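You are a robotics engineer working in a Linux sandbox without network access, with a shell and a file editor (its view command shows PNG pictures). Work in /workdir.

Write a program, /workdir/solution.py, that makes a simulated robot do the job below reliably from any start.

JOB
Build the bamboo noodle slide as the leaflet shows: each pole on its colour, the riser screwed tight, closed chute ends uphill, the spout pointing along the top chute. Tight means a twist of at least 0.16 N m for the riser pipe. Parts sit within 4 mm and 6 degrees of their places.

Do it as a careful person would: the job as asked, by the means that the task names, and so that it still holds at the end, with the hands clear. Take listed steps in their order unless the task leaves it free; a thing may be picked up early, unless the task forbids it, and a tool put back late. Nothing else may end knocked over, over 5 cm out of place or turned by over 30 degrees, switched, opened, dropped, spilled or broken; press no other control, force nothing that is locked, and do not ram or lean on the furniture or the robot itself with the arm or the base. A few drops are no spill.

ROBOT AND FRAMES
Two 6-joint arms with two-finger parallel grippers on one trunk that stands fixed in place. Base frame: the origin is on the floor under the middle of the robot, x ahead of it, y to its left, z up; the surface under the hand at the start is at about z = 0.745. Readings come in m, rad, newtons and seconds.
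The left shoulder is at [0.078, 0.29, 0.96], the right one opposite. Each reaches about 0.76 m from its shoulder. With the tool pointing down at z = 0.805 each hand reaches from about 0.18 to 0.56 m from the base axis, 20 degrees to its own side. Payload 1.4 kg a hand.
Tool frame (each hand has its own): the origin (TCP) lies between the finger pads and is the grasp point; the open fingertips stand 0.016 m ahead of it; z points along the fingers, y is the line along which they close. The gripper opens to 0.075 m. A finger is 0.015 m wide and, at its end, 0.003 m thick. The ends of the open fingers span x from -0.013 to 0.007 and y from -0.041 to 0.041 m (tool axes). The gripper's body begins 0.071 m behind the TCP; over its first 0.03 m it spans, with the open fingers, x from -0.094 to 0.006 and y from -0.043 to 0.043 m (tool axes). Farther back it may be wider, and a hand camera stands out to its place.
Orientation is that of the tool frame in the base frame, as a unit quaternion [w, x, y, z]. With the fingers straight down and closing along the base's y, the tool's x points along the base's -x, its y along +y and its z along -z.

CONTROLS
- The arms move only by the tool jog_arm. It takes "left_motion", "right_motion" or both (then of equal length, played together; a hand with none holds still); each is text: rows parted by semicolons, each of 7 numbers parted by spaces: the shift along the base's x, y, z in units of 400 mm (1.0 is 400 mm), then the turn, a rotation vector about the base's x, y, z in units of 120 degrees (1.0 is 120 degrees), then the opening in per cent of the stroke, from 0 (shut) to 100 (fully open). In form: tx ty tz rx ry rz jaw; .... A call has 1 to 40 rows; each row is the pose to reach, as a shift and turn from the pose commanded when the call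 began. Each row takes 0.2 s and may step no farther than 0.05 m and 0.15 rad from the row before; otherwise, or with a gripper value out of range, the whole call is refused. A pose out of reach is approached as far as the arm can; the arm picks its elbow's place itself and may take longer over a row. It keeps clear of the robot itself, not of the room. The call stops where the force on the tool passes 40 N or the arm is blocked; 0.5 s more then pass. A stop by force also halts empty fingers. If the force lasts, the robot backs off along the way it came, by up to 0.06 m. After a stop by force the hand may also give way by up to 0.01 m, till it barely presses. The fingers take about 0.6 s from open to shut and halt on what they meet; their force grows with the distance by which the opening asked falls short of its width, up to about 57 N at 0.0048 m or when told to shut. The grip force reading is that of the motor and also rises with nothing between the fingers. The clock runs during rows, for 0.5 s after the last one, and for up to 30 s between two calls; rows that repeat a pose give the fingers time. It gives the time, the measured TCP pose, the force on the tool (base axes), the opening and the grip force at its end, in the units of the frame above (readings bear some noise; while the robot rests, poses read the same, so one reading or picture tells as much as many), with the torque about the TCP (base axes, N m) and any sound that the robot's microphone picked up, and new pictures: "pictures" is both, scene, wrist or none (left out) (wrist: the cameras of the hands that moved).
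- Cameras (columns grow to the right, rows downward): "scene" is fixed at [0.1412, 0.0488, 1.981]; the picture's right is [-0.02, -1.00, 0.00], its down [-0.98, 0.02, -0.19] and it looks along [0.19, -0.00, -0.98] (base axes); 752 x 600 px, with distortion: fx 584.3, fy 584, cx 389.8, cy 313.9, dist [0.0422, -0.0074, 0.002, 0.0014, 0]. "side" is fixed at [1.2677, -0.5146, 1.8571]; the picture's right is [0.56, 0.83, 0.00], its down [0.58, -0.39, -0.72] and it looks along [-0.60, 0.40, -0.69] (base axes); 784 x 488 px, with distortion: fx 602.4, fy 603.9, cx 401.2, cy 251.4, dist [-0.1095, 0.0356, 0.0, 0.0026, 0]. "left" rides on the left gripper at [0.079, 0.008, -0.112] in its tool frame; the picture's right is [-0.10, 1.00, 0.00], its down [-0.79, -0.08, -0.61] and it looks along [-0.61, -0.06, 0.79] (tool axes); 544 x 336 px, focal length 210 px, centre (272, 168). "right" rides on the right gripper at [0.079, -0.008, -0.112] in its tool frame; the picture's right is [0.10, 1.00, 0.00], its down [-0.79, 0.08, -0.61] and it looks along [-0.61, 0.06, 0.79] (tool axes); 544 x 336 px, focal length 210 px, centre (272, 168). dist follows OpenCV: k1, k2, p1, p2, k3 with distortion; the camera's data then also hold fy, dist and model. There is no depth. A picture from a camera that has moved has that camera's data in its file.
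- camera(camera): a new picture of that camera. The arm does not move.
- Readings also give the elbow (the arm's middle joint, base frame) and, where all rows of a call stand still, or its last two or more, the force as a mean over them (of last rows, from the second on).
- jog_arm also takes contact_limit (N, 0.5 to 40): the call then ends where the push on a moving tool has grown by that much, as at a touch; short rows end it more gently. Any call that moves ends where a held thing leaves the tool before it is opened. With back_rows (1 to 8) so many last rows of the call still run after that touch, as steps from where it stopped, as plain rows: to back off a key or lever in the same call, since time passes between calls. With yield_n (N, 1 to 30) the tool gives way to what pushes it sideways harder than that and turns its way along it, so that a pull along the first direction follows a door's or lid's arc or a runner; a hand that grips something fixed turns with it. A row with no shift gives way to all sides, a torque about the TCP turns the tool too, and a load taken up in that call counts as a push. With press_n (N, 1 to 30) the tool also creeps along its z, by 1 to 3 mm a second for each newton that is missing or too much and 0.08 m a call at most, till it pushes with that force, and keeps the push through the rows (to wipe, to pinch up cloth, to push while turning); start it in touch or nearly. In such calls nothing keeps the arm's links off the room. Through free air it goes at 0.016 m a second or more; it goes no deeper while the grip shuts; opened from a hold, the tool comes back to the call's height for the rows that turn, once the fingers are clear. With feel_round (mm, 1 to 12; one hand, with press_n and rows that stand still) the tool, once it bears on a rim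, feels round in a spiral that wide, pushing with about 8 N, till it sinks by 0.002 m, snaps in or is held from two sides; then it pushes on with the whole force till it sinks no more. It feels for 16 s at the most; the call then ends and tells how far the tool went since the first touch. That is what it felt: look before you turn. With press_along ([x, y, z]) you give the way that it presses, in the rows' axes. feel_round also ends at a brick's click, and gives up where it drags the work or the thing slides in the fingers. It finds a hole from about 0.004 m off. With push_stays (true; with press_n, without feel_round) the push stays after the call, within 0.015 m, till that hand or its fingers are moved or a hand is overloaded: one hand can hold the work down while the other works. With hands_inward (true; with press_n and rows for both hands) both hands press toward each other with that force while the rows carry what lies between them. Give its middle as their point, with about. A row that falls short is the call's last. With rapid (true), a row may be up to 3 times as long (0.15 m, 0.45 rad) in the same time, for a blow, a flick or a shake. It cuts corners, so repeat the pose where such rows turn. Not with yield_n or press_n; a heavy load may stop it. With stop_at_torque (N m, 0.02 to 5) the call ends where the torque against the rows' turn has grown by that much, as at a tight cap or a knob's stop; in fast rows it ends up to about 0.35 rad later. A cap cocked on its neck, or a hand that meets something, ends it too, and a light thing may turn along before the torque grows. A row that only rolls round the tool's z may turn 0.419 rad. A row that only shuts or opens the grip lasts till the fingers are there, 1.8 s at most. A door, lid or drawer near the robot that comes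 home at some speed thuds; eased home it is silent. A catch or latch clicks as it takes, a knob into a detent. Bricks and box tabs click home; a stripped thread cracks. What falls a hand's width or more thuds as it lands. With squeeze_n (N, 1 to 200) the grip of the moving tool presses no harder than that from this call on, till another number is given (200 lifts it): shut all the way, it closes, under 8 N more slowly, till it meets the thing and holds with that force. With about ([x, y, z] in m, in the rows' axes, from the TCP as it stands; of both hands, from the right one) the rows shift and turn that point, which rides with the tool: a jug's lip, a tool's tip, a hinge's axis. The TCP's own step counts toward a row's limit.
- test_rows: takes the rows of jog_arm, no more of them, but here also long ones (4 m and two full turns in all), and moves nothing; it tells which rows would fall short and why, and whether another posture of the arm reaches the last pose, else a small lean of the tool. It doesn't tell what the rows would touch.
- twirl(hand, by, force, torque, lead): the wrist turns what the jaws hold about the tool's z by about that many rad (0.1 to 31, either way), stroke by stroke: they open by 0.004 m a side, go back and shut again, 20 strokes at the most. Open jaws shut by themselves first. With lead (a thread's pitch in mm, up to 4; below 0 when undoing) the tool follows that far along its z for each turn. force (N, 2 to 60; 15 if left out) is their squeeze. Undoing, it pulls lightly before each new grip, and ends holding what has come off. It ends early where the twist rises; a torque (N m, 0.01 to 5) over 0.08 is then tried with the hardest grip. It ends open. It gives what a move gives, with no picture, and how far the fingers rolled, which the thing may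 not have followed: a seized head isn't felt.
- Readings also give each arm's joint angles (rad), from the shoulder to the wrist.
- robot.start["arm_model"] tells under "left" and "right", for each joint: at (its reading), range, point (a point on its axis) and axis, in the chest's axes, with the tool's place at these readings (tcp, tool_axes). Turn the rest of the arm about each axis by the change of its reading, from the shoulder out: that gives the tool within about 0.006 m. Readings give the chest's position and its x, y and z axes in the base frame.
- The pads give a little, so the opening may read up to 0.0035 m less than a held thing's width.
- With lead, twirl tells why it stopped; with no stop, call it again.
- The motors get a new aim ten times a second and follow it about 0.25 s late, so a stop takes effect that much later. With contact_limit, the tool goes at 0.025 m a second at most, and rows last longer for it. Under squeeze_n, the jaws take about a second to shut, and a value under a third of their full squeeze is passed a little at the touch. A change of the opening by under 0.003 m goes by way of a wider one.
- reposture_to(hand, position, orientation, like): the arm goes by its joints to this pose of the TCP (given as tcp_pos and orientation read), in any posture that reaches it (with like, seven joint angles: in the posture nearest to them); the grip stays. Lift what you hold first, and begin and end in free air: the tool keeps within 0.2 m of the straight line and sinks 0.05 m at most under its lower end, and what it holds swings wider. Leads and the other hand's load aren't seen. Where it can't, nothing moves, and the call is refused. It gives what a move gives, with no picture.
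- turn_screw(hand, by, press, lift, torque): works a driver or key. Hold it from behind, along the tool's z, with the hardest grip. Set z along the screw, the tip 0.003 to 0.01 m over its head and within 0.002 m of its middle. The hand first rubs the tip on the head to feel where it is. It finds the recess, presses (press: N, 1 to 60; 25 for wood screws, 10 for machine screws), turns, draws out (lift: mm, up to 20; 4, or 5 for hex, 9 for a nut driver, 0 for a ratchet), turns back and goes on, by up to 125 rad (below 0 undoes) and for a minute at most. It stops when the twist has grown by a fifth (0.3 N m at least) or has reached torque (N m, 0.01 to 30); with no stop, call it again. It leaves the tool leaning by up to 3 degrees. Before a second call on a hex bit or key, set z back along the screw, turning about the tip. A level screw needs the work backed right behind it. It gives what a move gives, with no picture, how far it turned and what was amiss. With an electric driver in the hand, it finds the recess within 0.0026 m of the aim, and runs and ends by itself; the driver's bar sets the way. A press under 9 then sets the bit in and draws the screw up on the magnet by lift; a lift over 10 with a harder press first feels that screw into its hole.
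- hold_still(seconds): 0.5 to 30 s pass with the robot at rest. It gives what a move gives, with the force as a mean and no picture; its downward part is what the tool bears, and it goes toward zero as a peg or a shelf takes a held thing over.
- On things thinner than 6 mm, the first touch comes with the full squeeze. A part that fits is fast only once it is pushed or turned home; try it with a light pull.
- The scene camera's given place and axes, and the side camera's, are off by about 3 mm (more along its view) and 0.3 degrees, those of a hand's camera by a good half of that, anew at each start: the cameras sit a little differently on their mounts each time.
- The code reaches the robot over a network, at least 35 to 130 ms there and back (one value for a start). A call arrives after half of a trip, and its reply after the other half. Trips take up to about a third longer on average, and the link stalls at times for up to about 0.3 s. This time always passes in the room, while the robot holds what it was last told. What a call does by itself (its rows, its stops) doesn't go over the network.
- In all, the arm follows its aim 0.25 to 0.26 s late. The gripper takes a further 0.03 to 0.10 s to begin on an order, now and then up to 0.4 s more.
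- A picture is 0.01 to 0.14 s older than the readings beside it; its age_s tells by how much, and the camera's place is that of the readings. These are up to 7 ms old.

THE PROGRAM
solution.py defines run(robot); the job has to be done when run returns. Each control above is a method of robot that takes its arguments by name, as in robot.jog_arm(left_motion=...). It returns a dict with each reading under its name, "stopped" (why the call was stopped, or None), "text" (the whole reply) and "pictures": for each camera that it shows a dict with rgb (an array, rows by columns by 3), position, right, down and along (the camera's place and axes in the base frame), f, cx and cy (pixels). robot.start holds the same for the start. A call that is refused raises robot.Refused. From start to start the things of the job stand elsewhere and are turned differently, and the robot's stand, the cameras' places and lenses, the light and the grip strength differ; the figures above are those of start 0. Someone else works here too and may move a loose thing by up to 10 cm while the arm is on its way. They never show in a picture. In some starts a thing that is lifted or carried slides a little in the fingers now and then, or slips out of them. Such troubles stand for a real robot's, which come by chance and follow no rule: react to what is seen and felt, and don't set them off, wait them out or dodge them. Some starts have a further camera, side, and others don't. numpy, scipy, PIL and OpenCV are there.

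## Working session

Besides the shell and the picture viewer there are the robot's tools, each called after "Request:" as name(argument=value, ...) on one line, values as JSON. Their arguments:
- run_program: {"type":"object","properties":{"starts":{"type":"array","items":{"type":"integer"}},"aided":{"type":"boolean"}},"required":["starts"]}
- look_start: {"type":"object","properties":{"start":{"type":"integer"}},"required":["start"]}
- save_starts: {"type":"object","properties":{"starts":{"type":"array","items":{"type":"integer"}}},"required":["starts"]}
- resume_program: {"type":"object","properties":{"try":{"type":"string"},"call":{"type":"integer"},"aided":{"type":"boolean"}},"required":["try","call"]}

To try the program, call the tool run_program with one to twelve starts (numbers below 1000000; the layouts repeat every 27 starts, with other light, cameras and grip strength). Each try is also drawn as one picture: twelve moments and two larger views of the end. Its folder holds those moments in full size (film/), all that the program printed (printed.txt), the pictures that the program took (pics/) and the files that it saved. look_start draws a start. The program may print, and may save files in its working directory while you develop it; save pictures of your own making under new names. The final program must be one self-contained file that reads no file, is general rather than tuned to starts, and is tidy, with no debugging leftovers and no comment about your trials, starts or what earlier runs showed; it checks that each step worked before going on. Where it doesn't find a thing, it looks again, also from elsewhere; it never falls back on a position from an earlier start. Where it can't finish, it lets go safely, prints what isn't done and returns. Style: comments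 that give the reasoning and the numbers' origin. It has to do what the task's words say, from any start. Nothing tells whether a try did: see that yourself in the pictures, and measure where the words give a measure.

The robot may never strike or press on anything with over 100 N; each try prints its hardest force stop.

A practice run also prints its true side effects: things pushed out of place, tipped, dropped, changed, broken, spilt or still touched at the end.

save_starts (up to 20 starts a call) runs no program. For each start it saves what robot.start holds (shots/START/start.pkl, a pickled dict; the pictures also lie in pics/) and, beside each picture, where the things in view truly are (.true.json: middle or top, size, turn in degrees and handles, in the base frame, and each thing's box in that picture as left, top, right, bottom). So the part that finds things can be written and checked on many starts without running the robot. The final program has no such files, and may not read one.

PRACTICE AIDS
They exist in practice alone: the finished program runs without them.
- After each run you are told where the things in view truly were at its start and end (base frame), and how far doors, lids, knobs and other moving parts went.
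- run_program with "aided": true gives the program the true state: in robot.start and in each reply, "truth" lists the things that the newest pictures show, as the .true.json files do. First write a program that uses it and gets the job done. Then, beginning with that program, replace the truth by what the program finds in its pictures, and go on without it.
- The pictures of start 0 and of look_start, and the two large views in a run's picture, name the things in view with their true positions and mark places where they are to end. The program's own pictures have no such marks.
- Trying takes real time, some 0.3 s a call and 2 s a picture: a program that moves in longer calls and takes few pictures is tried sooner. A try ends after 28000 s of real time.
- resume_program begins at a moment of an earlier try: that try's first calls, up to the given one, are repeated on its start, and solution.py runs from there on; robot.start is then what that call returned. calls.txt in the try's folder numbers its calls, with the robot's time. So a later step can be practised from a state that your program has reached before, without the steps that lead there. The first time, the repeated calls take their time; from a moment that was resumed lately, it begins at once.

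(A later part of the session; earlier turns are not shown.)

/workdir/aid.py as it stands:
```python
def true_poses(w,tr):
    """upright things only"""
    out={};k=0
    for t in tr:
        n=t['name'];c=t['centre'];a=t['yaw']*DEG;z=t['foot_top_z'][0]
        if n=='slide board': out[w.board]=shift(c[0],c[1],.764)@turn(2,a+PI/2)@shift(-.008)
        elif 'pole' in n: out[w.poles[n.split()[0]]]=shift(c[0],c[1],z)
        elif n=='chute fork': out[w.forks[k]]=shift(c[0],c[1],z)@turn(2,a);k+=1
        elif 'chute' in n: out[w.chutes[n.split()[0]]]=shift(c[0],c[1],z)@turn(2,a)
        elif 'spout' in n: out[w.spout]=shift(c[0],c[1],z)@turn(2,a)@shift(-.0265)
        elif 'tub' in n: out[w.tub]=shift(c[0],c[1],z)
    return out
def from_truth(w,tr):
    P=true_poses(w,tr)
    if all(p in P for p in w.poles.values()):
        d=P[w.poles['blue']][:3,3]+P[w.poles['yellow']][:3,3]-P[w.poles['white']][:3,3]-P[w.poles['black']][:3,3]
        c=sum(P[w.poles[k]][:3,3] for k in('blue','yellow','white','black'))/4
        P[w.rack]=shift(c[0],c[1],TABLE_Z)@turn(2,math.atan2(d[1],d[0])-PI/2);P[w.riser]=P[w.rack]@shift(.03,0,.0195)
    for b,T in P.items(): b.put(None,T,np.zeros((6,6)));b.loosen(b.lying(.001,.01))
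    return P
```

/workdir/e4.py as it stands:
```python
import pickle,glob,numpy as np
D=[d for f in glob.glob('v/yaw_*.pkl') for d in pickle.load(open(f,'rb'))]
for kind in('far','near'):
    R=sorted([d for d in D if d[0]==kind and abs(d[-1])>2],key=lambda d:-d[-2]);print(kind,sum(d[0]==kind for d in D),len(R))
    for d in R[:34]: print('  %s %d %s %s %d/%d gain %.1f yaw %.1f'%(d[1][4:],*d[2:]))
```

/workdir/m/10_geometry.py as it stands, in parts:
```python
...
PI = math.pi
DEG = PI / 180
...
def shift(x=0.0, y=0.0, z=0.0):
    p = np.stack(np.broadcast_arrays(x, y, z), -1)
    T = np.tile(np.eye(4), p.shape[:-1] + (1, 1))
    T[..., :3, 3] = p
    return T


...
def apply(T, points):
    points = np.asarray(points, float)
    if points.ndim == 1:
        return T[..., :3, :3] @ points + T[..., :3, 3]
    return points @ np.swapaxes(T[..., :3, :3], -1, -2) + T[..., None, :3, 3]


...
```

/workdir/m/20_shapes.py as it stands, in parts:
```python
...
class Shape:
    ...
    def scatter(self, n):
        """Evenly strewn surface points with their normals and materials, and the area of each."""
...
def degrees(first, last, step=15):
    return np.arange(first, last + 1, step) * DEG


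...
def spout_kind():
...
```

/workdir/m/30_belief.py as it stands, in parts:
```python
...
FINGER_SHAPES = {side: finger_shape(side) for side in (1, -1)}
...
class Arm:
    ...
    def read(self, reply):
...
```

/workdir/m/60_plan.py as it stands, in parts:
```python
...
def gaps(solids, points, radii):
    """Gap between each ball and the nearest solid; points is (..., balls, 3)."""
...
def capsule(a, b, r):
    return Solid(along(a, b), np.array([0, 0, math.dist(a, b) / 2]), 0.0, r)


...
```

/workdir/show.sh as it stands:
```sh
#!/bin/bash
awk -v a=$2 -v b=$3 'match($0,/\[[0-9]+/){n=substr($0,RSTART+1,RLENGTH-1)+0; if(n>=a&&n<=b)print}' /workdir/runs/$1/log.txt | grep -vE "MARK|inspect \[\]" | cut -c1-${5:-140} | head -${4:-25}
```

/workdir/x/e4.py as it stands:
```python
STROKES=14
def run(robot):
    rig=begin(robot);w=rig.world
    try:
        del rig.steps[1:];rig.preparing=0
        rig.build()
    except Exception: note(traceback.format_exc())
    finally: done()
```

```bash
cd /workdir; cat m/20_shapes.py
```

```text
# ------------------------------------------------------------------------------------------ models

# Colour of each material relative to the grey bench top, which cancels a camera's colour cast:
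# log(red / green), log(green / blue), their tolerances, and the range of log(green) from shade to
# full light. None stands for a surface of unknown colour.
COLOURS = {
    "any": None,
    "robot": None,
    "bench": (0.01, 0.01, 0.05, 0.06, -0.80, 0.30),
    "board": (0.335, 0.355, 0.07, 0.09, -0.65, 0.25),
    "wood": (0.11, 0.25, 0.05, 0.08, -0.55, 0.70),
    "red": (1.05, 0.09, 0.25, 0.18, -1.45, -0.50),
    "white": (-0.03, -0.03, 0.06, 0.08, 0.05, 0.90),
    "blue": (-0.45, -0.61, 0.18, 0.18, -0.95, -0.10),
    "black": (-0.01, 0.00, 0.09, 0.12, -1.65, -0.50),
    "yellow": (0.13, 1.08, 0.08, 0.30, -0.20, 0.70),
    "brass": (0.21, 0.60, 0.10, 0.22, -0.85, 0.55),
    "green": (-0.17, 0.57, 0.07, 0.16, -1.00, 0.40),
    "cane": (0.03, 0.27, 0.04, 0.08, -0.25, 0.75),
    "pith": (0.02, 0.23, 0.04, 0.08, 0.10, 0.85),
    "rack": (0.15, 0.30, 0.05, 0.08, -0.70, 0.25),
    "hoop": (0.50, 0.50, 0.25, 0.25, -1.30, 0.00),
    "wicker": (0.15, 0.42, 0.05, 0.10, -0.75, 0.50),
    "paper": (0.00, 0.01, 0.04, 0.06, 0.00, 1.00),
}
MATERIAL = {name: i for i, name in enumerate(COLOURS)}
ANY, ROBOT, BENCH = MATERIAL["any"], MATERIAL["robot"], MATERIAL["bench"]


def loft(rings, paints, ends, cap=None):
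    """Closed mesh through rings of equally many points: (points, triangles, materials).

    A paint is the material of one band, or a list with one for each of its panels."""
    rings = np.asarray(rings, float)
    k, n = rings.shape[:2]
    faces, names = [], []
    for i in range(k - 1):
        for j in range(n):
            a, b = i * n + j, i * n + (j + 1) % n
            faces += [(a, b, b + n), (a, b + n, a + n)]
            names += [paints[i] if isinstance(paints[i], str) else paints[i][j]] * 2
    for t in cap or [(0, j, j + 1) for j in range(1, n - 1)]:
        faces += [t[::-1], tuple((k - 1) * n + v for v in t)]
        names += ends
    return rings.reshape(-1, 3), np.array(faces), np.array([MATERIAL[m] for m in names])


def lathe(profile, paints, ends, n=20):
    a = np.arange(n) * 2 * PI / n
    return loft([np.c_[r * np.cos(a), r * np.sin(a), np.full(n, z)] for r, z in profile], paints, ends)


def rod(r, z0, z1, paint, n=16):
    return lathe([(r, z0), (r, z1)], [paint], [paint] * 2, n)


def dowel(r, z0, z1, chamfer, paint):
    return lathe([(r, z0), (r, z1 - chamfer), (r - chamfer, z1)], [paint] * 2, [paint] * 2, 16)


def box(lo, hi, paint):
    ring = [(lo[0], lo[1]), (hi[0], lo[1]), (hi[0], hi[1]), (lo[0], hi[1])]
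    return loft([[(x, y, z) for x, y in ring] for z in (lo[2], hi[2])], [paint], [paint] * 2)


def trough(under, over, x0, x1, outside, inside, rim):
    """Prism along x between a lower and an upper line of (y, z) points."""
    n = len(under)
    ring = list(under) + list(over)[::-1]
    cap = [t for j in range(n - 1) for t in ((j, j + 1, 2 * n - 2 - j), (j, 2 * n - 2 - j, 2 * n - 1 - j))]
    panels = [outside] * (n - 1) + [rim] + [inside] * (n - 1) + [rim]
    return loft([[(x, y, z) for y, z in ring] for x in (x0, x1)], [panels], [rim] * 2, cap)


def moved(T, piece):
    return (apply(T, piece[0]),) + piece[1:]


class Shape:
    """A mesh with its edges, for predicting how a thing looks."""

    def __init__(self, *pieces):
        first = np.cumsum([0] + [len(p[0]) for p in pieces])
        self.points = np.vstack([p[0] for p in pieces])
        self.faces = np.vstack([p[1] + k for p, k in zip(pieces, first)])
        self.paint = np.concatenate([p[2] for p in pieces])
        t = self.points[self.faces]
        doubled = np.cross(t[:, 1] - t[:, 0], t[:, 2] - t[:, 0])
        self.normals, self.areas = unit(doubled), norm(doubled) / 2
        self.levels = (self.normals * t[:, 0]).sum(1)
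        edges = np.sort(np.vstack([self.faces[:, k] for k in ([0, 1], [1, 2], [2, 0])]), 1)
        order = np.lexsort(edges.T)
        edges, sides = edges[order][::2], np.tile(np.arange(len(t)), 3)[order].reshape(-1, 2)
        flat = (self.normals[sides[:, 0]] * self.normals[sides[:, 1]]).sum(1)
        repainted = self.paint[sides[:, 0]] != self.paint[sides[:, 1]]
        keep = (flat < 0.9999) | repainted
        self.edges, self.sides, self.sharp = edges[keep], sides[keep], ((flat < 0.8) | repainted)[keep]
        self.middle = (self.points.min(0) + self.points.max(0)) / 2
        self.radius = norm(self.points - self.middle).max()

    def scatter(self, n):
        """Evenly strewn surface points with their normals and materials, and the area of each."""
        total = np.cumsum(self.areas)
        k = np.searchsorted(total, (np.arange(n) + 0.5) / n * total[-1])
        weights = np.random.default_rng(0).dirichlet(np.ones(3), n)
        points = np.einsum("nk,nkc->nc", weights, self.points[self.faces[k]])
        return points, self.normals[k], self.paint[k], total[-1] / n


# What must not be hit is described more coarsely: a solid is a box around the frame T, with its
# upright edges rounded by "corner" and all of it padded. What moves is a set of balls (x, y, z, r).
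Solid = namedtuple("Solid", "T half corner pad")


def block(lo, hi, T=np.eye(4)):
    lo, hi = np.array(lo, float), np.array(hi, float)
    return Solid(T @ shift(*(lo + hi) / 2), (hi - lo) / 2, 0.0, 0.0)


def drum(r, z0, z1, x=0.0, y=0.0):
    return Solid(shift(x, y, (z0 + z1) / 2), np.array([r, r, (z1 - z0) / 2]), r, 0.0)


def beads(a, b, r):
    n = int(math.dist(a, b) / r) + 2
    return np.c_[np.linspace(a, b, n), np.full(n, r)]


def wreath(radius, z, r, n=16):
    a = np.arange(n) * 2 * PI / n
    return np.c_[radius * np.cos(a), radius * np.sin(a), np.full(n, z), np.full(n, r)]


# Places on the board, from the middle of its top, with x away from the robot and y to the left.
# These and the parts' sizes below are the kit's own dimensions.
PEGS = {"red": (-0.078, -0.1385), "white": (-0.0054, -0.155), "blue": (0.0842, -0.155),
        "black": (0.088, -0.0706), "yellow": (0.088, 0.0983)}
STUD, TUB_SEAT, POST = (0.088, 0.1842), (-0.052, 0.108), (-0.078, 0.0007)
BOARD_THICK, PEG_HIGH, FLANGE_HIGH, STUD_HIGH, POST_HIGH = 0.017, 0.026, 0.004, 0.016, 0.057
POLE_LONG = {"red": 0.073, "white": 0.119, "blue": 0.13, "black": 0.1757, "yellow": 0.196}
PIN_HIGH, RISER_LONG, NIPPLE_HIGH = 0.013, 0.261, 0.014
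CHUTE_LONG = {"short": 0.19, "medium": 0.27, "long": 0.30}
CHUTE_DEEP, SADDLE_HIGH, TUB_HIGH, STRAINER_HIGH, RIM_THICK = 0.024, 0.0178, 0.048, 0.025, 0.008
RACK_THICK, FEET = 0.0195, 0.002
RACK_SLOTS = {"blue": (-0.03, 0.06), "red": (-0.03, 0.0), "white": (-0.03, -0.06),
              "yellow": (0.03, 0.06), "riser": (0.03, 0.0), "black": (0.03, -0.06)}


class Kind:
    """All that is known of a sort of thing before it is seen. Its frame is at its foot, z up."""

    def __init__(self, pieces, solids, balls=None, period=2 * PI, grips=(), falls=(), upright=np.eye(4), skews=(0,)):
        self.pieces, self.shape, self.solids, self.balls = pieces, Shape(*pieces), solids, balls
        self.period = period          # it looks the same after this turn about z; 0 if it is round
        self.copies = turn(2, np.arange(0, 2 * PI - 0.01, period or 15 * DEG))
        self.grips = list(grips)
        self.skews = np.array(skews)  # turns about z that the closing jaws take out of it
        self.rests = [upright] + [shift(z=-apply(T, self.shape.points)[:, 2].min()) @ T for T in falls]

    def like(self, T, other):
        """Of the poses that look the same as T, the one that is turned most like the other pose."""
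        yaw = heading(inv(other) @ T)
        return T @ turn(2, (wrap(yaw, self.period) if self.period else 0.0) - yaw)


# A way to hold a thing: the tool's pose in the thing's frame, the width between the pads, the
# opening to come in with, and how much worse it is than the best way.
Grip = namedtuple("Grip", "T width opening cost")


def degrees(first, last, step=15):
    return np.arange(first, last + 1, step) * DEG


def pinch(at, yaw, tilt, beyond, width, opening, cost):
    """The grip whose fingertips, 16 mm ahead of the TCP, reach this far beyond the origin of "at"."""
    return Grip(at @ aim(yaw, tilt) @ shift(0.002, 0, beyond - 0.016), width, opening, cost)


def pipe_grips(top, width, pin):
    """Across the pipe, at some depth under its top; the hand can only come from above near the top."""
    grips = [pinch(shift(z=top - d), 0, t, 0.013, width, 0.05, abs(t - 0.7) * 0.3 + 2 * d)
             for d in np.arange(0.012, top - 0.035, 0.025) for t in degrees(-15, 135) if d < 0.02 or t > 0.7]
    # A fallen pipe needs fingertips that keep off the bench. If it has rolled against something, only
    # its pin may be free; the flat fronts of the fingers then face the cane, or else they lean away.
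    grips += [pinch(shift(z=z), 0, side * t, 0.007, width, width + 0.012, 0.8 + 2 * abs(z - 0.6 * top))
              for z in np.arange(top - 0.012, 0.008, -0.015) for t in degrees(45, 120) for side in (1, -1)]
    return grips + [pinch(shift(z=top + (0.011 if t > 0 else 0.008)), 0, t, 0.005, pin, pin + 0.008, 2.5)
                    for t in (*degrees(45, 90), *degrees(-45, -30))]


def fork_piece():
    half = [(0.0115, SADDLE_HIGH), (0.0232, 0.0274), (0.0289, 0.04), (0.034, 0.04)]
    over = [(-y, z) for y, z in half[::-1]] + half
    return trough([(y, 0) for y, _ in over], over, -0.011, 0.011, "wood", "wood", "wood")


def fork_kind():
    balls = np.vstack([beads((0, -0.024, 0.01), (0, 0.024, 0.01), 0.013),
                       [(0, 0.027, 0.03, 0.013), (0, -0.027, 0.03, 0.013)]])
    # Best are the flat faces under the saddle. A fork that is hard to reach is pinched by its near
    # horn, or across its ends, which fit the jaws with only 3.5 mm to spare on each side.
    tilts = sorted({*degrees(-165, 180), *degrees(-52.5, 52.5)})
    grips = [pinch(shift(z=0.0095 + 0.007 * abs(math.sin(t))), PI / 2, t, 0.006, 0.022, 0.04, 0.3 * abs(t)) for t in tilts]
    grips += [pinch(shift(0, -0.026 * np.sign(t), 0.024), PI / 2, t, 0.005, 0.022, 0.04, 1 + 0.3 * abs(t)) for t in tilts if t]
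    grips += [pinch(shift(z=z), 0, t, 0.005, 0.068, STROKE, 1 + 30 * z + 0.3 * abs(t)) for t in tilts for z in (0.018, 0.031)]
    # At the very end of the arm's reach only the tops of the horns are left.
    for t in (*degrees(-52.5, -47.5, 2.5), *degrees(47.5, 52.5, 2.5)):
        grips += [pinch(shift(0, -0.0305 * np.sign(t), 0.036), PI / 2, t, 0.004, 0.022, 0.04, 3),
                  pinch(shift(z=0.037), 0, t, 0.004, 0.068, STROKE, 3.5)]
    # One that has fallen flat in a narrow place is first fetched out with one finger in its saddle.
    saddle = shift(0.006, 0, SADDLE_HIGH / 2) @ turn(1, PI / 2) @ turn(2, PI / 2)
    grips += [pinch(saddle, yaw, t, 0.005, SADDLE_HIGH, 0.028, 1.5) for yaw in (0, PI) for t in degrees(-15, 30)]
    return Kind([fork_piece()], [block((-0.011, -0.034, 0), (0.011, 0.034, 0.04))], balls, PI, grips,
                [turn(1, PI / 2), turn(0, PI), turn(0, PI / 2)], skews=degrees(-30, 30))


def board_kind():
    plate = (-0.125, -0.21, -BOARD_THICK), (0.125, 0.21, 0)
    post = (-0.02, -0.011, 0), (0.02, 0.011, POST_HIGH)
    pieces = [box(*plate, "board"), moved(shift(*POST), box(*post, "wood")),
              moved(shift(*POST, POST_HIGH) @ turn(2, PI / 2), fork_piece()),
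              moved(shift(*STUD), rod(0.018, 0, FLANGE_HIGH, "brass", 20)),
              moved(shift(*STUD), dowel(0.0075, FLANGE_HIGH, STUD_HIGH, 0.0006, "brass"))]
    solids = [block(*plate), drum(0.009, 0, STUD_HIGH, *STUD), block(*post, shift(*POST)),
              block((-0.034, -0.011, 0), (0.034, 0.011, 0.04), shift(*POST, POST_HIGH))]
    for colour, at in PEGS.items():
        pieces += [moved(shift(*at), rod(0.021, 0, 0.0003, colour, 24)),
                   moved(shift(*at), dowel(0.0085, 0.0003, PEG_HIGH, 0.0014, "wood"))]
        solids.append(drum(0.009, 0, PEG_HIGH, *at))
    solids.append(block((0.125, 0.176, -0.017), (0.141, 0.192, 0)))      # the hose fitting
    for k in range(4):
        cleat, T = ((0.0685, -0.01, 0), (0.0739, 0.01, 0.0082)), shift(*TUB_SEAT) @ turn(2, (k + 0.5) * PI / 2)
        pieces.append(moved(T, box(*cleat, "wood")))
        solids.append(block(*cleat, T))
    # It is slid by its post. A hand that points along the push bends least.
    grips = [pinch(shift(*POST, z), 0, t, 0.01, 0.022, 0.045, 10 * z - 0.5 * t) for z in (0.035, 0.05, 0.065) for t in degrees(-15, 45)]
    return Kind(pieces, solids, grips=grips, upright=shift(z=BOARD_THICK + FEET))


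def pole_kind(colour):
    top, r, band = POLE_LONG[colour], 0.0146, 0.0153
    low, high = top - 0.024, top - 0.007
    profile = [(r, 0), (r, low), (band, low + 0.0001), (band, high - 0.0001), (r, high), (r, top)]
    pieces = [lathe(profile, ["green", colour, colour, colour, "green"], ["green", "pith"]),
              dowel(0.005, top, top + PIN_HIGH, 0.001, "wood")]
    solids = [drum(0.015, 0, top), drum(0.005, top, top + PIN_HIGH)]
    return Kind(pieces, solids, beads((0, 0, 0.012), (0, 0, top), 0.016), 0, pipe_grips(top, 0.03, 0.01),
                [turn(1, PI / 2)])


def riser_kind():
    r, top = 0.0155, RISER_LONG
    pieces = [lathe([(0.0162, 0), (0.0162, 0.0237), (r, 0.024), (r, top)], ["brass", "brass", "green"], ["brass", "green"]),
              dowel(0.007, top, top + NIPPLE_HIGH, 0.001, "brass")]
    solids = [drum(r, 0, top), drum(0.008, top, top + NIPPLE_HIGH)]
    return Kind(pieces, solids, beads((0, 0, 0.012), (0, 0, top), 0.017), 0, pipe_grips(top, 0.031, 0.014),
                [turn(1, PI / 2)])


def wall_grips(radius, z, width, slope):
    """One finger inside the wall and one outside, along its slope; its curve makes a tilt costly."""
    return [pinch(shift(0, side * radius, z) @ turn(0, -side * slope), 0, t, 0.008, width, width + 0.024, t * t)
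            for side in (1, -1) for t in degrees(-30, 45)]


def tub_kind():
    heights = [0, 0.011, 0.015, 0.0335, 0.0375, TUB_HIGH]
    profile = [(0.0646 + 0.035 * z, z) for z in heights] + [(0.0608, TUB_HIGH), (0.0608, 0.006)]
    paints = ["wood", "hoop", "wood", "hoop", "wood", "wood", "wood"]
    return Kind([lathe(profile, paints, ["wood", "wood"], 32)], [drum(0.066, 0, TUB_HIGH)],
                np.vstack([wreath(0.05, 0.014, 0.018), wreath(0.05, 0.034, 0.018)]), 0,
                wall_grips(0.063, TUB_HIGH - 0.012, 0.006, 0), [turn(0, PI)])


def strainer_kind():
    top, under = STRAINER_HIGH, STRAINER_HIGH - RIM_THICK
    profile = [(0.049, 0), (0.0568, under), (0.0674, under), (0.0674, top), (0.056, top), (0.0475, 0.0045)]
    return Kind([lathe(profile, ["wicker"] * 5, ["wicker"] * 2, 32)], [drum(0.068, 0, top)],
                wreath(0.055, 0.012, 0.014, 20), 0, wall_grips(0.0617, top, 0.0114, 12 * DEG), [turn(0, PI)])


def spout_kind():
    root, tip = (0.012, 0, 0.0233), (0.068, 0, 0.0164)
    half = math.dist(root, tip) / 2
    pieces = [lathe([(0.016, 0), (0.016, 0.034), (0.0148, 0.034)], ["green"] * 2, ["green", "pith"]),
              moved(along(root, tip), rod(0.006, -half, half, "green", 12))]
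    solids = [drum(0.016, 0, 0.034), block((0, -0.006, 0.014), (0.069, 0.006, 0.028))]
    balls = np.vstack([(0, 0, 0.017, 0.021), beads((0.02, 0, 0.021), (0.064, 0, 0.021), 0.008)])
    grips = [pinch(shift(z=0.019), a + b, t, 0.011, 0.032, 0.05, 0.5 * abs(a) + 0.2 * abs(t))
             for a in degrees(-30, 30) for b in (0, PI) for t in degrees(-165, 180)]
    # A fallen one lies on its side and on its nozzle's tip, rolled by 8.5 degrees. It is taken by the nozzle.
    nozzle = shift(0.032, 0, 0.0208) @ turn(1, 7 * DEG)
    grips += [pinch(nozzle @ turn(0, roll), yaw, -t * math.cos(yaw), 0.004, 0.012, 0.019, 1.2 + 0.2 * t)
              for roll in degrees(-165, 180) for yaw in (0, PI) for t in degrees(0, 45)]
    falls = [turn(1, 8.5 * DEG) @ turn(0, side * PI / 2) for side in (1, -1)] + [turn(0, PI)]
    return Kind(pieces, solids, balls, grips=grips, falls=falls)


def chute_kind(size):
    """Half a cane along x, closed at its end toward -x."""
    end, a = CHUTE_LONG[size] / 2, np.linspace(-PI / 2, PI / 2, 9)
    under = list(zip(0.0262 * np.sin(a), CHUTE_DEEP - 0.026 * np.cos(a)))
    over = list(zip(0.0208 * np.sin(a), CHUTE_DEEP - 0.0208 * np.cos(a)))
    wall = [(y, min(z, 0.0229)) for y, z in over]
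    pieces = [trough(under, over, -end, end, "green", "cane", "cane"),
              trough(wall, [(y, 0.023) for y, _ in over], -end + 0.0001, -end + 0.007, "wicker", "wicker", "wicker")]
    balls = np.vstack([beads((0.01 - end, y, 0.013), (end - 0.01, y, 0.013), 0.015) for y in (-0.012, 0.012)])
    # Across the rims, where it is widest; away from the middle its weight twists it in the fingers.
    grips = [pinch(shift(x, 0, 0.019), a, t, 0.011, 0.052, 0.068, 0.2 * abs(t) + 300 * x * x)
             for x in np.arange(-0.075, 0.076, 0.015) for a in (0, PI) for t in degrees(-165, 180)]
    # High up and far out the hand has to lean across it. It then pinches the near wall, where that
    # slopes by 20 degrees.
    for side in (1, -1):
        near = shift(z=CHUTE_DEEP) @ turn(0, side * 20 * DEG) @ shift(y=-side * 0.023)
        grips += [pinch(near @ shift(x), a, t, 0.008, 0.0065, 0.023, 0.6 + 0.3 * abs(t) + 300 * x * x)
                  for x in np.arange(-0.045, 0.046, 0.015) for a in (0, PI) for t in degrees(-45, 45)]
    return Kind(pieces, [block((-end, -0.026, 0), (end, 0.026, CHUTE_DEEP))], balls, grips=grips, falls=[turn(0, PI)])


def rack_kind():
    plate = (-0.054, -0.084, FEET), (0.054, 0.084, RACK_THICK)
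    pegs = [drum(0.008, 0, RACK_THICK + PEG_HIGH, *at) for at in RACK_SLOTS.values()]
    return Kind([box(*plate, "rack")], [block(*plate)] + pegs)


def leaflet_kind():
    """An A3 sheet that leans back by 30 degrees on a prop."""
    sheet, lean = ((0, -0.21, 0), (0.002, 0.21, 0.297)), turn(1, 30 * DEG)
    return Kind([moved(lean, box(*sheet, "paper"))],
                [block((-0.004, -0.215, 0), (0.1, 0.215, 0.3), lean), block((0.03, -0.215, 0), (0.2, 0.215, 0.05))])
```

```bash
cd /workdir; cat ed.py; grep -h "PLAN spout" runs/02[0-4]*/log.txt | sed 's/^\[[^]]*\] //' | grep direct | awk '{$5="";print}' | sort | uniq -c | sort -rn | head -20
cat > e7.py <<'E'
exec(open('dev.py').read())
k=spout_kind()
noz=[capsule((0.012, 0, 0.0233), (0.068, 0, 0.0164),0.006)]
i=0
pts=np.vstack([apply(shift(y=s*0.0153),FINGER_SHAPES[s].scatter(3000)[0]) for s in (1,-1)])
for a in degrees(-30,30):
  for b in (0,PI):
    row=[]
    for t in degrees(-165,180):
        g=k.grips[i];i+=1
        if -76*DEG<t<91*DEG: row.append('%5.1f'%(1e3*gaps(noz,apply(g.T,pts),0.0).min()))
    print('%4d %3d'%(a/DEG,b/DEG),' '.join(row))
E
python3 e7.py
```

```text
def edit(f,*pairs):
    f='/workdir/m/'+[x for x in __import__('os').listdir('/workdir/m') if x.startswith(str(f))][0] if isinstance(f,int) else f
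    s=open(f).read()
    for a,b in pairs:
        if isinstance(a,tuple):
            assert s.count(a[0])==1,(f,a,s.count(a[0]));i=s.index(a[0]);j=s.index(a[1],i) if a[1] else len(s);s=s[:i]+b+s[j:];continue
        assert s.count(a)==1,(f,a,s.count(a))
        s=s.replace(a,b)
    open(f,'w').write(s)
     11 PLAN spout left direct  [-0.0043 -0.0025 0.0211] [ 0.6124 0.3536 -0.7071] 0.032
      5 PLAN spout left direct  [ 0.0042 -0. 0.0223] [-0.5 0. -0.866] 0.032
      4 PLAN spout left direct  [-0.002 0. 0.024] [ 0. 0. -1.] 0.032
      3 PLAN spout left direct  [ 0.035 -0.0085 0.029 ] [-0.0862 0.7071 -0.7018] 0.012
      3 PLAN spout left direct  [ 0.0046 -0.0027 0.0198] [-0.75 0.433 -0.5 ] 0.032
      3 PLAN spout left direct  [ 0.0043 -0.0025 0.0211] [-0.6124 0.3536 -0.7071] 0.032
      3 PLAN spout left direct  [ 0.002 -0. 0.024] [-0. 0. -1.] 0.032
      1 PLAN spout right direct  [0.0313 0.006 0.0314] [-0.1055 -0.5 -0.8596] 0.012
      1 PLAN spout right direct  [ 0.0408 -0.0024 0.0289] [-0.5982 0.2241 -0.7693] 0.012
      1 PLAN spout right direct  [ 0.0377 -0.0096 0.0257] [-0.3157 0.8365 -0.4478] 0.012
      1 PLAN spout right direct  [ 0.0353 -0.006 0.0309] [-0.1055 0.5 -0.8596] 0.012
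      1 PLAN spout right direct  [ 0.034 -0.012 0.0206] [-0. 1. -0.] 0.012
      1 PLAN spout right direct  [ 0.0037 -0.0021 0.0223] [-0.433 0.25 -0.866] 0.032
      1 PLAN spout left direct  [0.038 0.0078 0.028 ] [-0.3401 -0.683 -0.6464] 0.012
      1 PLAN spout left direct  [-0.0049 0. 0.0211] [ 0.7071 0. -0.7071] 0.032
      1 PLAN spout left direct  [-0.0042 0. 0.0223] [ 0.5 0. -0.866] 0.032
      1 PLAN spout left direct  [-0.0041 -0.0011 0.0223] [ 0.483 0.1294 -0.866 ] 0.032
      1 PLAN spout left direct  [-0.0037 -0.0021 0.0223] [ 0.433 0.25 -0.866] 0.032
      1 PLAN spout left direct  [-0.0032 0. 0.0233] [ 0.2588 0. -0.9659] 0.032
      1 PLAN spout left direct  [-0.0019 0.0005 0.024 ] [ 0. -0. -1.] 0.032
 -29   0  -5.7  -5.5  -5.6  -5.5  -2.1   0.3   1.9   3.2   3.6   3.6   3.7   3.5
 -29 180   2.0   2.1   2.5   3.1   3.2   3.2   2.9   1.2  -0.9  -4.1  -5.8  -5.6
 -14   0  -5.5  -5.5  -3.6   1.6   3.9   5.3   6.1   6.7   7.1   7.0   7.1   7.0
 -14 180   6.1   6.1   6.5   7.0   6.8   6.9   6.6   5.6   4.5   2.5  -1.6  -5.3
   0   0   9.3   9.3   9.3   9.3   9.3   9.3   9.3   9.5   9.9  10.0  10.1  10.0
   0 180   9.4   9.4   9.6   9.9   9.8   9.6   9.7   9.3   9.3   9.3   9.3   9.3
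  14   0  -5.5  -5.4  -3.6   1.7   4.1   5.1   5.9   6.4   6.8   6.9   7.3   7.3
  14 180   6.6   6.4   6.5   6.7   6.7   6.5   6.5   5.7   4.6   2.6  -1.8  -5.1
  29   0  -5.5  -5.2  -5.7  -4.9  -1.7   0.2   1.7   2.6   3.3   3.5   3.7   3.5
  29 180   2.9   2.1   2.2   2.8   3.1   2.8   2.6   1.3  -0.6  -3.3  -5.8  -4.9
```

```bash
cd /workdir; python3 e4.py | head -36; cat m/40_sight.py
```

```text
far 461 38
  start60 691 2 fork:white pole 29/69 gain 26.5 yaw 15.0
  start60 812 2 fork:white pole 29/69 gain 23.3 yaw 15.0
  start60 758 2 fork:white pole 31/69 gain 22.9 yaw 15.0
  start60 635 2 fork:white pole 27/65 gain 22.3 yaw 15.0
  start64 1152 2 spout:riser 74/105 gain 17.1 yaw -9.6
  start64 1084 2 spout:riser 74/104 gain 12.5 yaw -7.2
  start64 982 2 spout:riser 75/101 gain 11.3 yaw 4.2
  start64 1019 2 spout:riser 72/105 gain 9.7 yaw -6.9
  start60 955 2 fork:white pole 16/34 gain 7.1 yaw 10.5
  start60 864 2 fork:white pole 21/39 gain 6.2 yaw 11.4
  start68 885 2 spout:riser 77/107 gain 4.8 yaw 3.0
  start60 918 2 fork:white pole 19/34 gain 4.6 yaw 11.1
  start59 964 2 spout:riser 72/85 gain 4.5 yaw -3.0
  start54 798 2 spout:riser 72/85 gain 3.9 yaw 3.0
  start70 548 2 fork:blue pole 24/38 gain 3.5 yaw -3.0
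  start70 798 2 fork:blue pole 13/27 gain 3.3 yaw -3.0
  start70 868 2 fork:blue pole 1/10 gain 3.2 yaw -33.0
  start70 621 2 fork:blue pole 26/39 gain 2.9 yaw -3.0
  start58 848 2 spout:riser 88/119 gain 2.5 yaw 2.1
  start70 868 2 fork:black pole 11/18 gain 1.9 yaw -3.6
  start70 677 2 fork:blue pole 26/40 gain 1.8 yaw -3.0
  start70 868 2 spout:riser 33/46 gain 1.6 yaw 3.0
  start68 774 2 fork:red pole 12/20 gain 1.4 yaw -3.0
  start57 917 2 spout:riser 72/88 gain 1.3 yaw 3.0
  start57 846 2 fork:red pole 22/33 gain 1.0 yaw -3.0
  start63 770 2 fork:red pole 21/38 gain 0.9 yaw 3.0
  start70 868 2 fork:red pole 12/18 gain 0.9 yaw 3.0
  start68 885 2 fork:red pole 12/20 gain 0.5 yaw -3.0
  start63 885 2 fork:blue pole 13/17 gain 0.5 yaw 2.1
  start59 964 2 fork:red pole 23/33 gain 0.4 yaw -3.0
  start63 885 2 fork:red pole 19/34 gain 0.4 yaw 3.0
  start57 917 2 fork:blue pole 14/19 gain 0.3 yaw 9.0
  start54 728 2 fork:white pole 33/42 gain 0.3 yaw 3.0
  start59 874 2 fork:red pole 23/33 gain 0.2 yaw -3.0
near 558 220
# ------------------------------------------------------------------------------------------- sight

COLOUR_TABLE = np.array([c or (0, 0, 99, 99, -99, 99) for c in COLOURS.values()], np.float32)


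def likeness(tint, paint):
    """How well colours fit materials, from 0 to 1; dark pixels are noisier and get more room."""
    c = COLOUR_TABLE[paint]
    grain = 0.0006 * np.exp(-2 * tint[..., 2])
    off = np.maximum(np.maximum(c[..., 4] - tint[..., 2], tint[..., 2] - c[..., 5]), 0) / 0.15
    d2 = ((tint[..., 0] - c[..., 0]) ** 2 / (c[..., 2] ** 2 + grain)
          + (tint[..., 1] - c[..., 1]) ** 2 / (c[..., 3] ** 2 + 2 * grain) + off ** 2)
    return 1 / (1 + (d2 / 4) ** 2)


def sample(image, uv):
    flat = uv.reshape(-1, 2).astype(np.float32)
    rows = np.pad(flat, ((0, 1024 - len(flat) % 1024), (0, 0))).reshape(-1, 1024, 2)
    values = cv2.remap(image, rows, None, cv2.INTER_LINEAR, borderMode=cv2.BORDER_REPLICATE)
    return values.reshape((-1,) + image.shape[2:])[:len(flat)].reshape(uv.shape[:-1] + image.shape[2:])


def given_pose(picture):
    axes = np.array([picture["right"], picture["down"], picture["along"]], float).T
    return pose(Rotation.from_matrix(axes).as_matrix(), picture["position"])


class View:
    """One picture, freed of lens distortion."""

    def __init__(self, picture, camera):
        self.camera, self.T = camera, camera.pose()
        self.f = np.array([picture["f"], picture.get("fy", picture["f"])], float)
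        self.c = np.array([picture["cx"], picture["cy"]], float) - 0.5
        self.rgb = np.asarray(picture["rgb"], np.float32)[:, :, :3].copy()
        self.size = np.array(self.rgb.shape[1::-1])
        if np.any(picture.get("dist")):
            K = np.array([[self.f[0], 0, self.c[0]], [0, self.f[1], self.c[1]], [0, 0, 1]])
            maps = cv2.initUndistortRectifyMap(K, np.array(picture["dist"], float), None, K,
                                               self.rgb.shape[1::-1], cv2.CV_32FC1)
            self.rgb = cv2.remap(self.rgb, *maps, cv2.INTER_CUBIC).clip(0, 255)
        self.robot = []                        # the robot's own shapes as they stood
        self.seen = {}                         # for each thing: edge points confirmed, and expected

    def pixels(self, P):
        return P[..., :2] / np.maximum(P[..., 2:], 1e-3) * self.f + self.c

    def shows(self, P, border=3):
        uv = self.pixels(P)
        return (P[..., 2] > 0.02) & (uv > border).all(-1) & (uv < self.size - 1 - border).all(-1)

    def tint(self, rgb):
        L = np.log(rgb + 4) - self.camera.grey
        return np.stack([L[..., 0] - L[..., 1], L[..., 1] - L[..., 2], L[..., 1]], -1)


class Rays:
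    """Tells what lies behind a pixel, given shapes and their poses in the base frame."""

    def __init__(self, view, things):
        self.view, back = view, inv(view.T)
        triangles, paint, owner = [], [], []
        for i, (shape, T) in enumerate(things):
            T = back @ T
            facing = shape.normals @ inv(T)[:3, 3] > shape.levels
            triangles.append(apply(T, shape.points)[shape.faces[facing]])
            paint.append(shape.paint[facing])
            owner.append(np.full(facing.sum(), i))
        t = np.vstack(triangles)
        uv = t[..., :2] / np.maximum(t[..., 2:], 1e-4) * view.f + view.c
        lo, hi = uv.min(1), uv.max(1)
        k = (t[..., 2].max(1) > 0.02) & (hi > 0).all(1) & (lo < view.size - 1).all(1)
        t, self.paint, self.owner = t[k], np.concatenate(paint)[k], np.concatenate(owner)[k]
        self.lo, self.hi = lo[k].astype(np.float32), hi[k].astype(np.float32)
        self.walls = np.cross(t[:, [1, 2, 0]], t[:, [2, 0, 1]])
        self.volume = (t[:, 0] * self.walls[:, 0]).sum(1)

    def nearest(self, uv, i, j):
        """Depth, material and owner at the pixels, trying pixel i with triangle j."""
        depth, paint, owner = np.full(len(uv), 9.0), np.full(len(uv), ANY), np.full(len(uv), -1)
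        ray = np.c_[(uv - self.view.c) / self.view.f, np.ones(len(uv))]
        w = np.einsum("nab,nb->na", self.walls[j], ray[i])
        inside = (w.max(1) <= 0) & (w.sum(1) < 0)
        z = self.volume[j[inside]] / w[inside].sum(1)
        order = np.argsort(-z)
        i, j = i[inside][order], j[inside][order]
        depth[i], paint[i], owner[i] = z[order], self.paint[j], self.owner[j]
        return depth, paint, owner

    def at(self, uv):
        k = np.flatnonzero((self.hi >= uv.min(0)).all(1) & (self.lo <= uv.max(0)).all(1))
        u, v = uv.astype(np.float32).T[:, :, None]
        i, j = np.nonzero((u >= self.lo[k, 0]) & (u <= self.hi[k, 0]) & (v >= self.lo[k, 1]) & (v <= self.hi[k, 1]))
        return self.nearest(uv, i, k[j])

    def image(self, step):
        """The same for every step-th pixel of the whole picture."""
        w, h = (self.view.size + step - 1) // step
        lo = np.ceil(self.lo / step).clip(0, [w, h]).astype(int)
        span = np.maximum(np.floor(self.hi / step).clip(-1, [w - 1, h - 1]).astype(int) - lo + 1, 0)
        count = span.prod(1)
        j = np.repeat(np.arange(len(lo)), count)
        row, column = np.divmod(np.arange(len(j)) - (np.cumsum(count) - count)[j], span[j, 0])
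        v, u = grid(np.arange(h), np.arange(w))
        found = self.nearest(np.c_[u, v] * float(step), (lo[j, 1] + row) * w + lo[j, 0] + column, j)
        return [a.reshape(h, w) for a in found]


class Trace:
    """The visible edges of one shape in one view, and the picture's edges that may be theirs.

    Its seven unknowns are the shape's twist in the camera's frame and a swelling of its outline,
    which bloom and blur cause and which must not pass for a change of distance."""

    SPACING = 3.0

    def __init__(self, rays, me, shape, T):
        self.view = view = rays.view
        T = inv(view.T) @ T
        facing = (shape.normals @ inv(T)[:3, 3] > shape.levels)[shape.sides]
        ends = apply(T, shape.points)[shape.edges[(facing[:, 0] != facing[:, 1]) | (facing[:, 0] & shape.sharp)]]
        a, b = ends[:, 0], ends[:, 1]
        steps = norm(np.cross(a, b)) / np.maximum((a[:, 2] + b[:, 2]) / 2, 0.04) ** 2 * view.f[0] / self.SPACING
        steps = np.minimum(steps, 150) * (np.maximum(a[:, 2], b[:, 2]) > 0.02)
        total = np.cumsum(steps)
        marks = np.arange(0.5, steps.sum())
        k = np.searchsorted(total, marks)
        P = b[k] + (a[k] - b[k]) * ((total[k] - marks) / steps[k])[:, None]
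        inside = view.shows(P)
        P, k = P[inside], k[inside]
        self.count = len(P)
        if not self.count:
            return
        uv = view.pixels(P)
        n = unit(view.pixels(P + 1e-4 * unit(b[k] - a[k])) - uv)[:, ::-1] * [-1, 1]
        beside = uv + n * np.array([-0.15, 0.15, -1.6, 1.6])[:, None, None]
        depth, paint, owner = (x.reshape(4, -1) for x in rays.at(beside.reshape(-1, 2)))
        mine = owner == me
        masked = (paint == ROBOT) & ~mine & (depth < P[:, 2] + 0.01)
        ok = (depth[:2].min(0) > P[:, 2] - 0.0015) & mine[:2].any(0) & ~masked.any(0)
        P, self.uv, self.n, self.paint, mine = P[ok], uv[ok], n[ok], paint[2:, ok], mine[:, ok]
        self.count = len(P)
        if not self.count:
            return
        # A crease between faces of one colour may be lit alike on both sides: its lack proves nothing.
        self.telling = self.paint[0] != self.paint[1]
        g = np.c_[self.n * view.f / P[:, 2:], -(self.n * view.f * P[:, :2]).sum(1) / P[:, 2] ** 2]
        self.J = np.c_[g, np.cross(P, g), mine[0] * 1.0 - mine[1]]
        # Noise of half a pixel, and the models are good to about half a millimetre.
        self.weight = np.where(self.telling, 1, 0.4) / (0.5 ** 2 + (0.0005 * view.f[0] / P[:, 2]) ** 2)
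        # What all edges of a thing share does not average out.
        middle = P.mean(0)
        A = adjoint(shift(*middle))
        self.floor = np.diag([0.0] * 6 + [0.25 ** 2])
        self.floor[:6, :6] = A @ spread([0.0002 + 0.12 * middle[2] / view.f[0]] * 3, [0.0015] * 3) @ A.T

    def scan(self, reach):
        """Finds the three best edges across each point that have the right colours on both sides."""
        self.reach = reach
        t = np.arange(-2 * math.ceil(reach) - 5, 2 * math.ceil(reach) + 6) / 2
        line = self.uv[:, None] + self.n[:, None] * t[:, None]
        aside = self.n[:, None, ::-1] * [1, -1]
        colour = sum(sample(self.view.rgb, line + aside * s) for s in (-1, 0, 1)) / 3
        slope = norm(colour[:, 5:-3] - colour[:, 3:-5])
        before, here, after = slope[:, :-2], slope[:, 1:-1], slope[:, 2:]
        tint = self.view.tint(colour)
        fit = ((0.08 + 0.92 * likeness(tint[:, 1:-9], self.paint[0][:, None]))
               * (0.08 + 0.92 * likeness(tint[:, 9:-1], self.paint[1][:, None])))
        sharp = np.clip((here / (colour[:, 5:-5].mean(2) + 25) - 0.03) / 0.13, 0, 1)
        score = sharp * fit * ((here >= before) & (here > after))
        best = np.argsort(-score * np.exp(-(t[5:-5] / reach) ** 2 / 2), 1)[:, :3]
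        offset = t[5:-5] + 0.25 * (before - after) / np.minimum(before - 2 * here + after, -1e-6)
        self.score = np.take_along_axis(score, best, 1)
        self.offset = np.take_along_axis(offset, best, 1).clip(-99, 99)

    def equations(self, y, blur):
        pull = self.score / (1 + ((self.offset - (self.J @ y)[:, None]) / blur) ** 2) ** 2
        target = (pull * self.offset).sum(1) / (pull.sum(1) + 1e-9)
        weighted = self.J.T * (pull.max(1) * self.weight / max(1, blur))
        return weighted @ self.J, weighted @ target

    def hits(self, moves):
        """From 0 to 1, whether each point lies on an edge once it is moved by so many pixels."""
        close = np.exp(-((self.offset - moves[..., None]) / 1.3) ** 2)
        return (np.minimum(2.5 * self.score, 1) * close).max(-1) * self.telling

    def confirmed(self, y):
        """How many points that ought to show as edges do, and how many there are."""
        return self.hits(self.J @ y).sum(), self.telling.sum()


def align(traces, jacobians, P, taken, reach):
    """One round of fitting: from the prior covariance P and the step taken so far to the whole step.

    Returns that step, the loss of covariance, and each trace's own seven unknowns."""
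    A = np.vstack([np.pad(J, ((0, 1), (0, 0))) for J in jacobians])
    blocks = [slice(k, k + 7) for k in range(0, len(A), 7)]
    S = A @ P @ A.T
    for trace, b in zip(traces, blocks):
        S[b, b] += trace.floor
        doubt = np.sqrt(((trace.J @ S[b, b]) * trace.J).sum(1).mean())
        trace.scan(np.clip(2.5 * doubt + 1, 2, reach))
    before, y, H, g = A @ taken, np.zeros(len(A)), np.zeros_like(S), np.zeros(len(A))
    for share in (0.6, 0.45, 0.33, 0.24, 0.17, 0.12, 0.1):
        for trace, b in zip(traces, blocks):
            H[b, b], g[b] = trace.equations(y[b], max(share * trace.reach, 0.9))
        M = np.eye(len(A)) + H @ S
        k = np.linalg.solve(M, g + H @ before)
        y = S @ k - before
    AP = A @ P
    return AP.T @ k, AP.T @ np.linalg.solve(M, H) @ AP, [y[b] for b in blocks]
```

```bash
cd /workdir; ./show.sh 024_start60 560 640 40 170; cat rec.py | head -70
```

```text
[561 1035s] pregrasp fork [53.9935 66.    ] [-0.0005 -0.0005 -0.0001  0.0007 -0.0002 -0.0053]
[565 1040s] at [-0.0011  0.0002  0.      0.0012 -0.0021  0.0015] [-3.5  1.2  0.7]
[566 1041s] shut 0.0703 0.068 [-2.18  0.09  0.54]
[568 1043s] load fork [ 0.001   0.0002 -0.0002 -0.0103 -0.0135  0.0879] [59.6645 95.    ] 0.0703
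[568 1043s] then direct 1.63
[573 1053s] load fork [ 0.0013  0.0004 -0.0003  0.0216 -0.0178  0.1034] [ 61.3296 110.    ] 0.0703
[574 1055s] watch 14 [0.001] 0.0012
[577 1063s] load fork [ 0.0014  0.0006 -0.0005  0.0484 -0.0176  0.1156] [ 76.7814 136.    ] 0.0703
[581 1067s]  step [-0.3099 -0.1808 18.6218]
[582 1068s]  step [ 0.2454  0.0287 16.3702]
[582 1068s] hover [-0.1371 -0.1835] [0.455  0.4263 0.3296]
[583 1070s]  first [ 0.5466 -0.8976  4.138 ] [ 0.9 -0.4  0.7]
[586 1072s] load fork [ 0.0006  0.0007  0.001   0.0705 -0.0233  0.1253] [ 72.8921 124.    ] 0.0703
[586 1072s]  down [ 3.2569 -0.2211  0.1017] [-2.6 -2.4  7.4]
[591 1080s] RESULT fork site [ 0.2873 -0.3962  0.088 ] [ 0.8116 -1.5385 -5.836 ] [121.0193 153.    ] True
[596 1096s] inspect ['red pole 12/29', 'fork 30/65']
[596 1096s] PLAN fork right direct 0.94 [-0.     -0.0045  0.0205] [ 0.      0.2588 -0.9659] 0.022
[598 1104s] pregrasp fork [65.089 77.   ] [ 0.      0.0004  0.     -0.0043  0.0059 -0.0237]
[604 1111s] at [-0.     -0.0006  0.0003  0.0031  0.005   0.0018] [2.  4.1 0.1]
[605 1113s] shut 0.0211 0.022 [-0.24 -0.87  0.06]
[607 1115s] load fork [ 0.0002 -0.     -0.0002  0.0008 -0.0087 -0.005 ] [52.4832 58.    ] 0.0211
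[607 1115s] then direct 0.31
[611 1117s] load fork [ 0.0001  0.      0.     -0.0015 -0.0079 -0.0037] [59.7048 66.    ] 0.0211
[612 1120s] watch 14 [0.001] 0.0011
[616 1127s] load fork [ 0.0004 -0.     -0.0004 -0.0024 -0.0069 -0.0035] [70.6826 93.    ] 0.0211
[620 1130s]  step [ 0.1675  0.1196 17.4944]
[621 1131s]  step [ 0.3064  0.3317 15.489 ]
[621 1131s] hover [-0.0395 -0.101 ] [0.4646 0.4393 0.324 ]
[622 1133s]  first [-0.2074 -0.1348  1.7562] [0.9 0.8 1.5]
[625 1135s] load fork [ 0.0002 -0.     -0.0003 -0.0027 -0.0079 -0.0011] [79.3784 90.    ] 0.0211
[625 1135s]  down [ 0.3709  0.1264 -0.0021] [0.2 0.  7.3]
[630 1140s] RESULT fork site [0.1837 0.2058 0.1131] [-0.1036 -0.0368  0.108 ] [ 97.8995 112.    ] True
[635 1156s] inspect ['fork 27/65']
[635 1156s] PLAN tub right direct 0.53 [-0.004   0.063   0.0432] [ 0.2588  0.     -0.9659] 0.006
[637 1162s] pregrasp tub [182.0211 229.    ] [ 0.0005  0.0002  0.      0.0011 -0.0001  0.    ]
# ---- development recorder
import pickle,time,os,base64,zlib
np.set_printoptions(precision=4,suppress=True,linewidth=170,legacy='1.25')
import re
def snap(w):
    nodes=w.belief.nodes;ix=lambda n:None if n is None else nodes.index(n);out=[]
    for n in nodes:
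        d={k:v for k,v in n.__dict__.items() if k not in('belief','kind','parent','load','camera','index','found','lens','site')}
        if d.get('grip') is not None: d['grip']=tuple(d['grip'])
        for k in('parent','load'):
            if hasattr(n,k): d['@'+k]=ix(getattr(n,k))
        if getattr(n,'site',None): d['#site']=(ix(n.site.support),n.site.local)
        out.append(d)
    return zlib.compress(pickle.dumps((w.belief.P.astype(np.float64),out,{k:v for k,v in w.__dict__.items() if isinstance(v,(bool,int,float,str))})),1)
def restore(w,s):
    P,out,misc=pickle.loads(zlib.decompress(s));w.belief.P=P;nodes=w.belief.nodes;w.__dict__.update(misc)
    for n,d in zip(nodes,out):
        for k,v in d.items():
            if k[0]=='@': setattr(n,k[1:],None if v is None else nodes[v])
            elif k=='grip' and v is not None: n.grip=Grip(*v)
            elif k=='#site': n.site=min((s for st in getattr(w,'steps',None) or leaflet_steps(w) for s,_ in st if s.support is nodes[v[0]]),key=lambda s:np.abs(s.local-v[1]).sum())
            else: setattr(n,k,v)
def overlay(w,view,sc=2,text=''):
    im=cv2.resize((255*(view.rgb[:,:,::-1]/255)**.7).astype(np.uint8),None,fx=sc,fy=sc,interpolation=cv2.INTER_CUBIC)
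    sh=w.scenery();rays=w.rays(view,sh)
    for i,(s,T) in enumerate(sh):
        t=Trace(rays,i,s,T)
        if t.count:
            t.scan(2);ok=(np.minimum(2.5*t.score,1)*np.exp(-(t.offset/1.3)**2)).max(1)>.4
            for u,o,tl in zip(t.uv,ok,t.telling): cv2.circle(im,tuple(int(v) for v in((u+.5)*sc-.5)*16),12,(255,255,0) if o else (255,0,255) if tl else (160,160,160),-1,cv2.LINE_AA,4)
    cv2.putText(im,text,(4,14),0,.5,(0,255,255),1)
    return im
class Spy:
    """counts calls and logs them"""
    def __init__(s,robot,n=0):
        s._r=robot;s.n=n;s.start=robot.start;s.Refused=robot.Refused;s.t0=time.time();s.tr=0;s.f=open('trace.pkl','wb');s.rig=None;s.clock=0;s.pics=0
    def put(s,*a): pickle.dump(a,s.f);s.f.flush()
    def __getattr__(s,k):
        def f(**kw):
            t=time.time();r=getattr(s._r,k)(**kw);s.tr+=time.time()-t;s.n+=1;s.clock=r.get('clock',s.clock);s.pics+=len(r.get('pictures') or ())
            s.put('call',s.n,k,kw,{a:b for a,b in r.items() if a not in('pictures','scene','side','left','right')})
            if k!='camera':
                t=[l for l in r['text'].split('\n') if not l.startswith(('clock','left_','right_','left joints','right joints','chest','truth'))]
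                if t or r['stopped']: note('   [%d]'%s.n,k,{a:b for a,b in kw.items() if 'motion' not in a},'|'.join(t)[:300],'STOP:' if r['stopped'] else '',r['stopped'] or '')
            return r
        return f
def spy_on(robot,n=0):
    global SPY
    SPY=Spy(robot,n);old=World.observe
    def observe(w,view):
        before=snap(w);v=old(w,view);SPY.put('look',SPY.n,view.camera.name,before,snap(w),{b.name+str(b.index.start):c for b,c in v.seen.items()});return v
    World.observe=observe
    return SPY
LOG=[]
def note(*a):
    if not LOG: LOG.append(open('log.txt','w'))
    print(re.sub(r'(\d\.\d{4})\d+',r'\1',' '.join(map(str,a))),file=LOG[0],flush=True)
def say(*a): note('[%d %.0fs]'%(SPY.n,SPY.clock),*a)
def mark(w,tag): SPY.put('mark',SPY.n,tag,snap(w));say('MARK',tag)
def done(): say('real %.0f s, robot calls %.0f s, %d pics'%(time.time()-SPY.t0,SPY.tr,SPY.pics))
```

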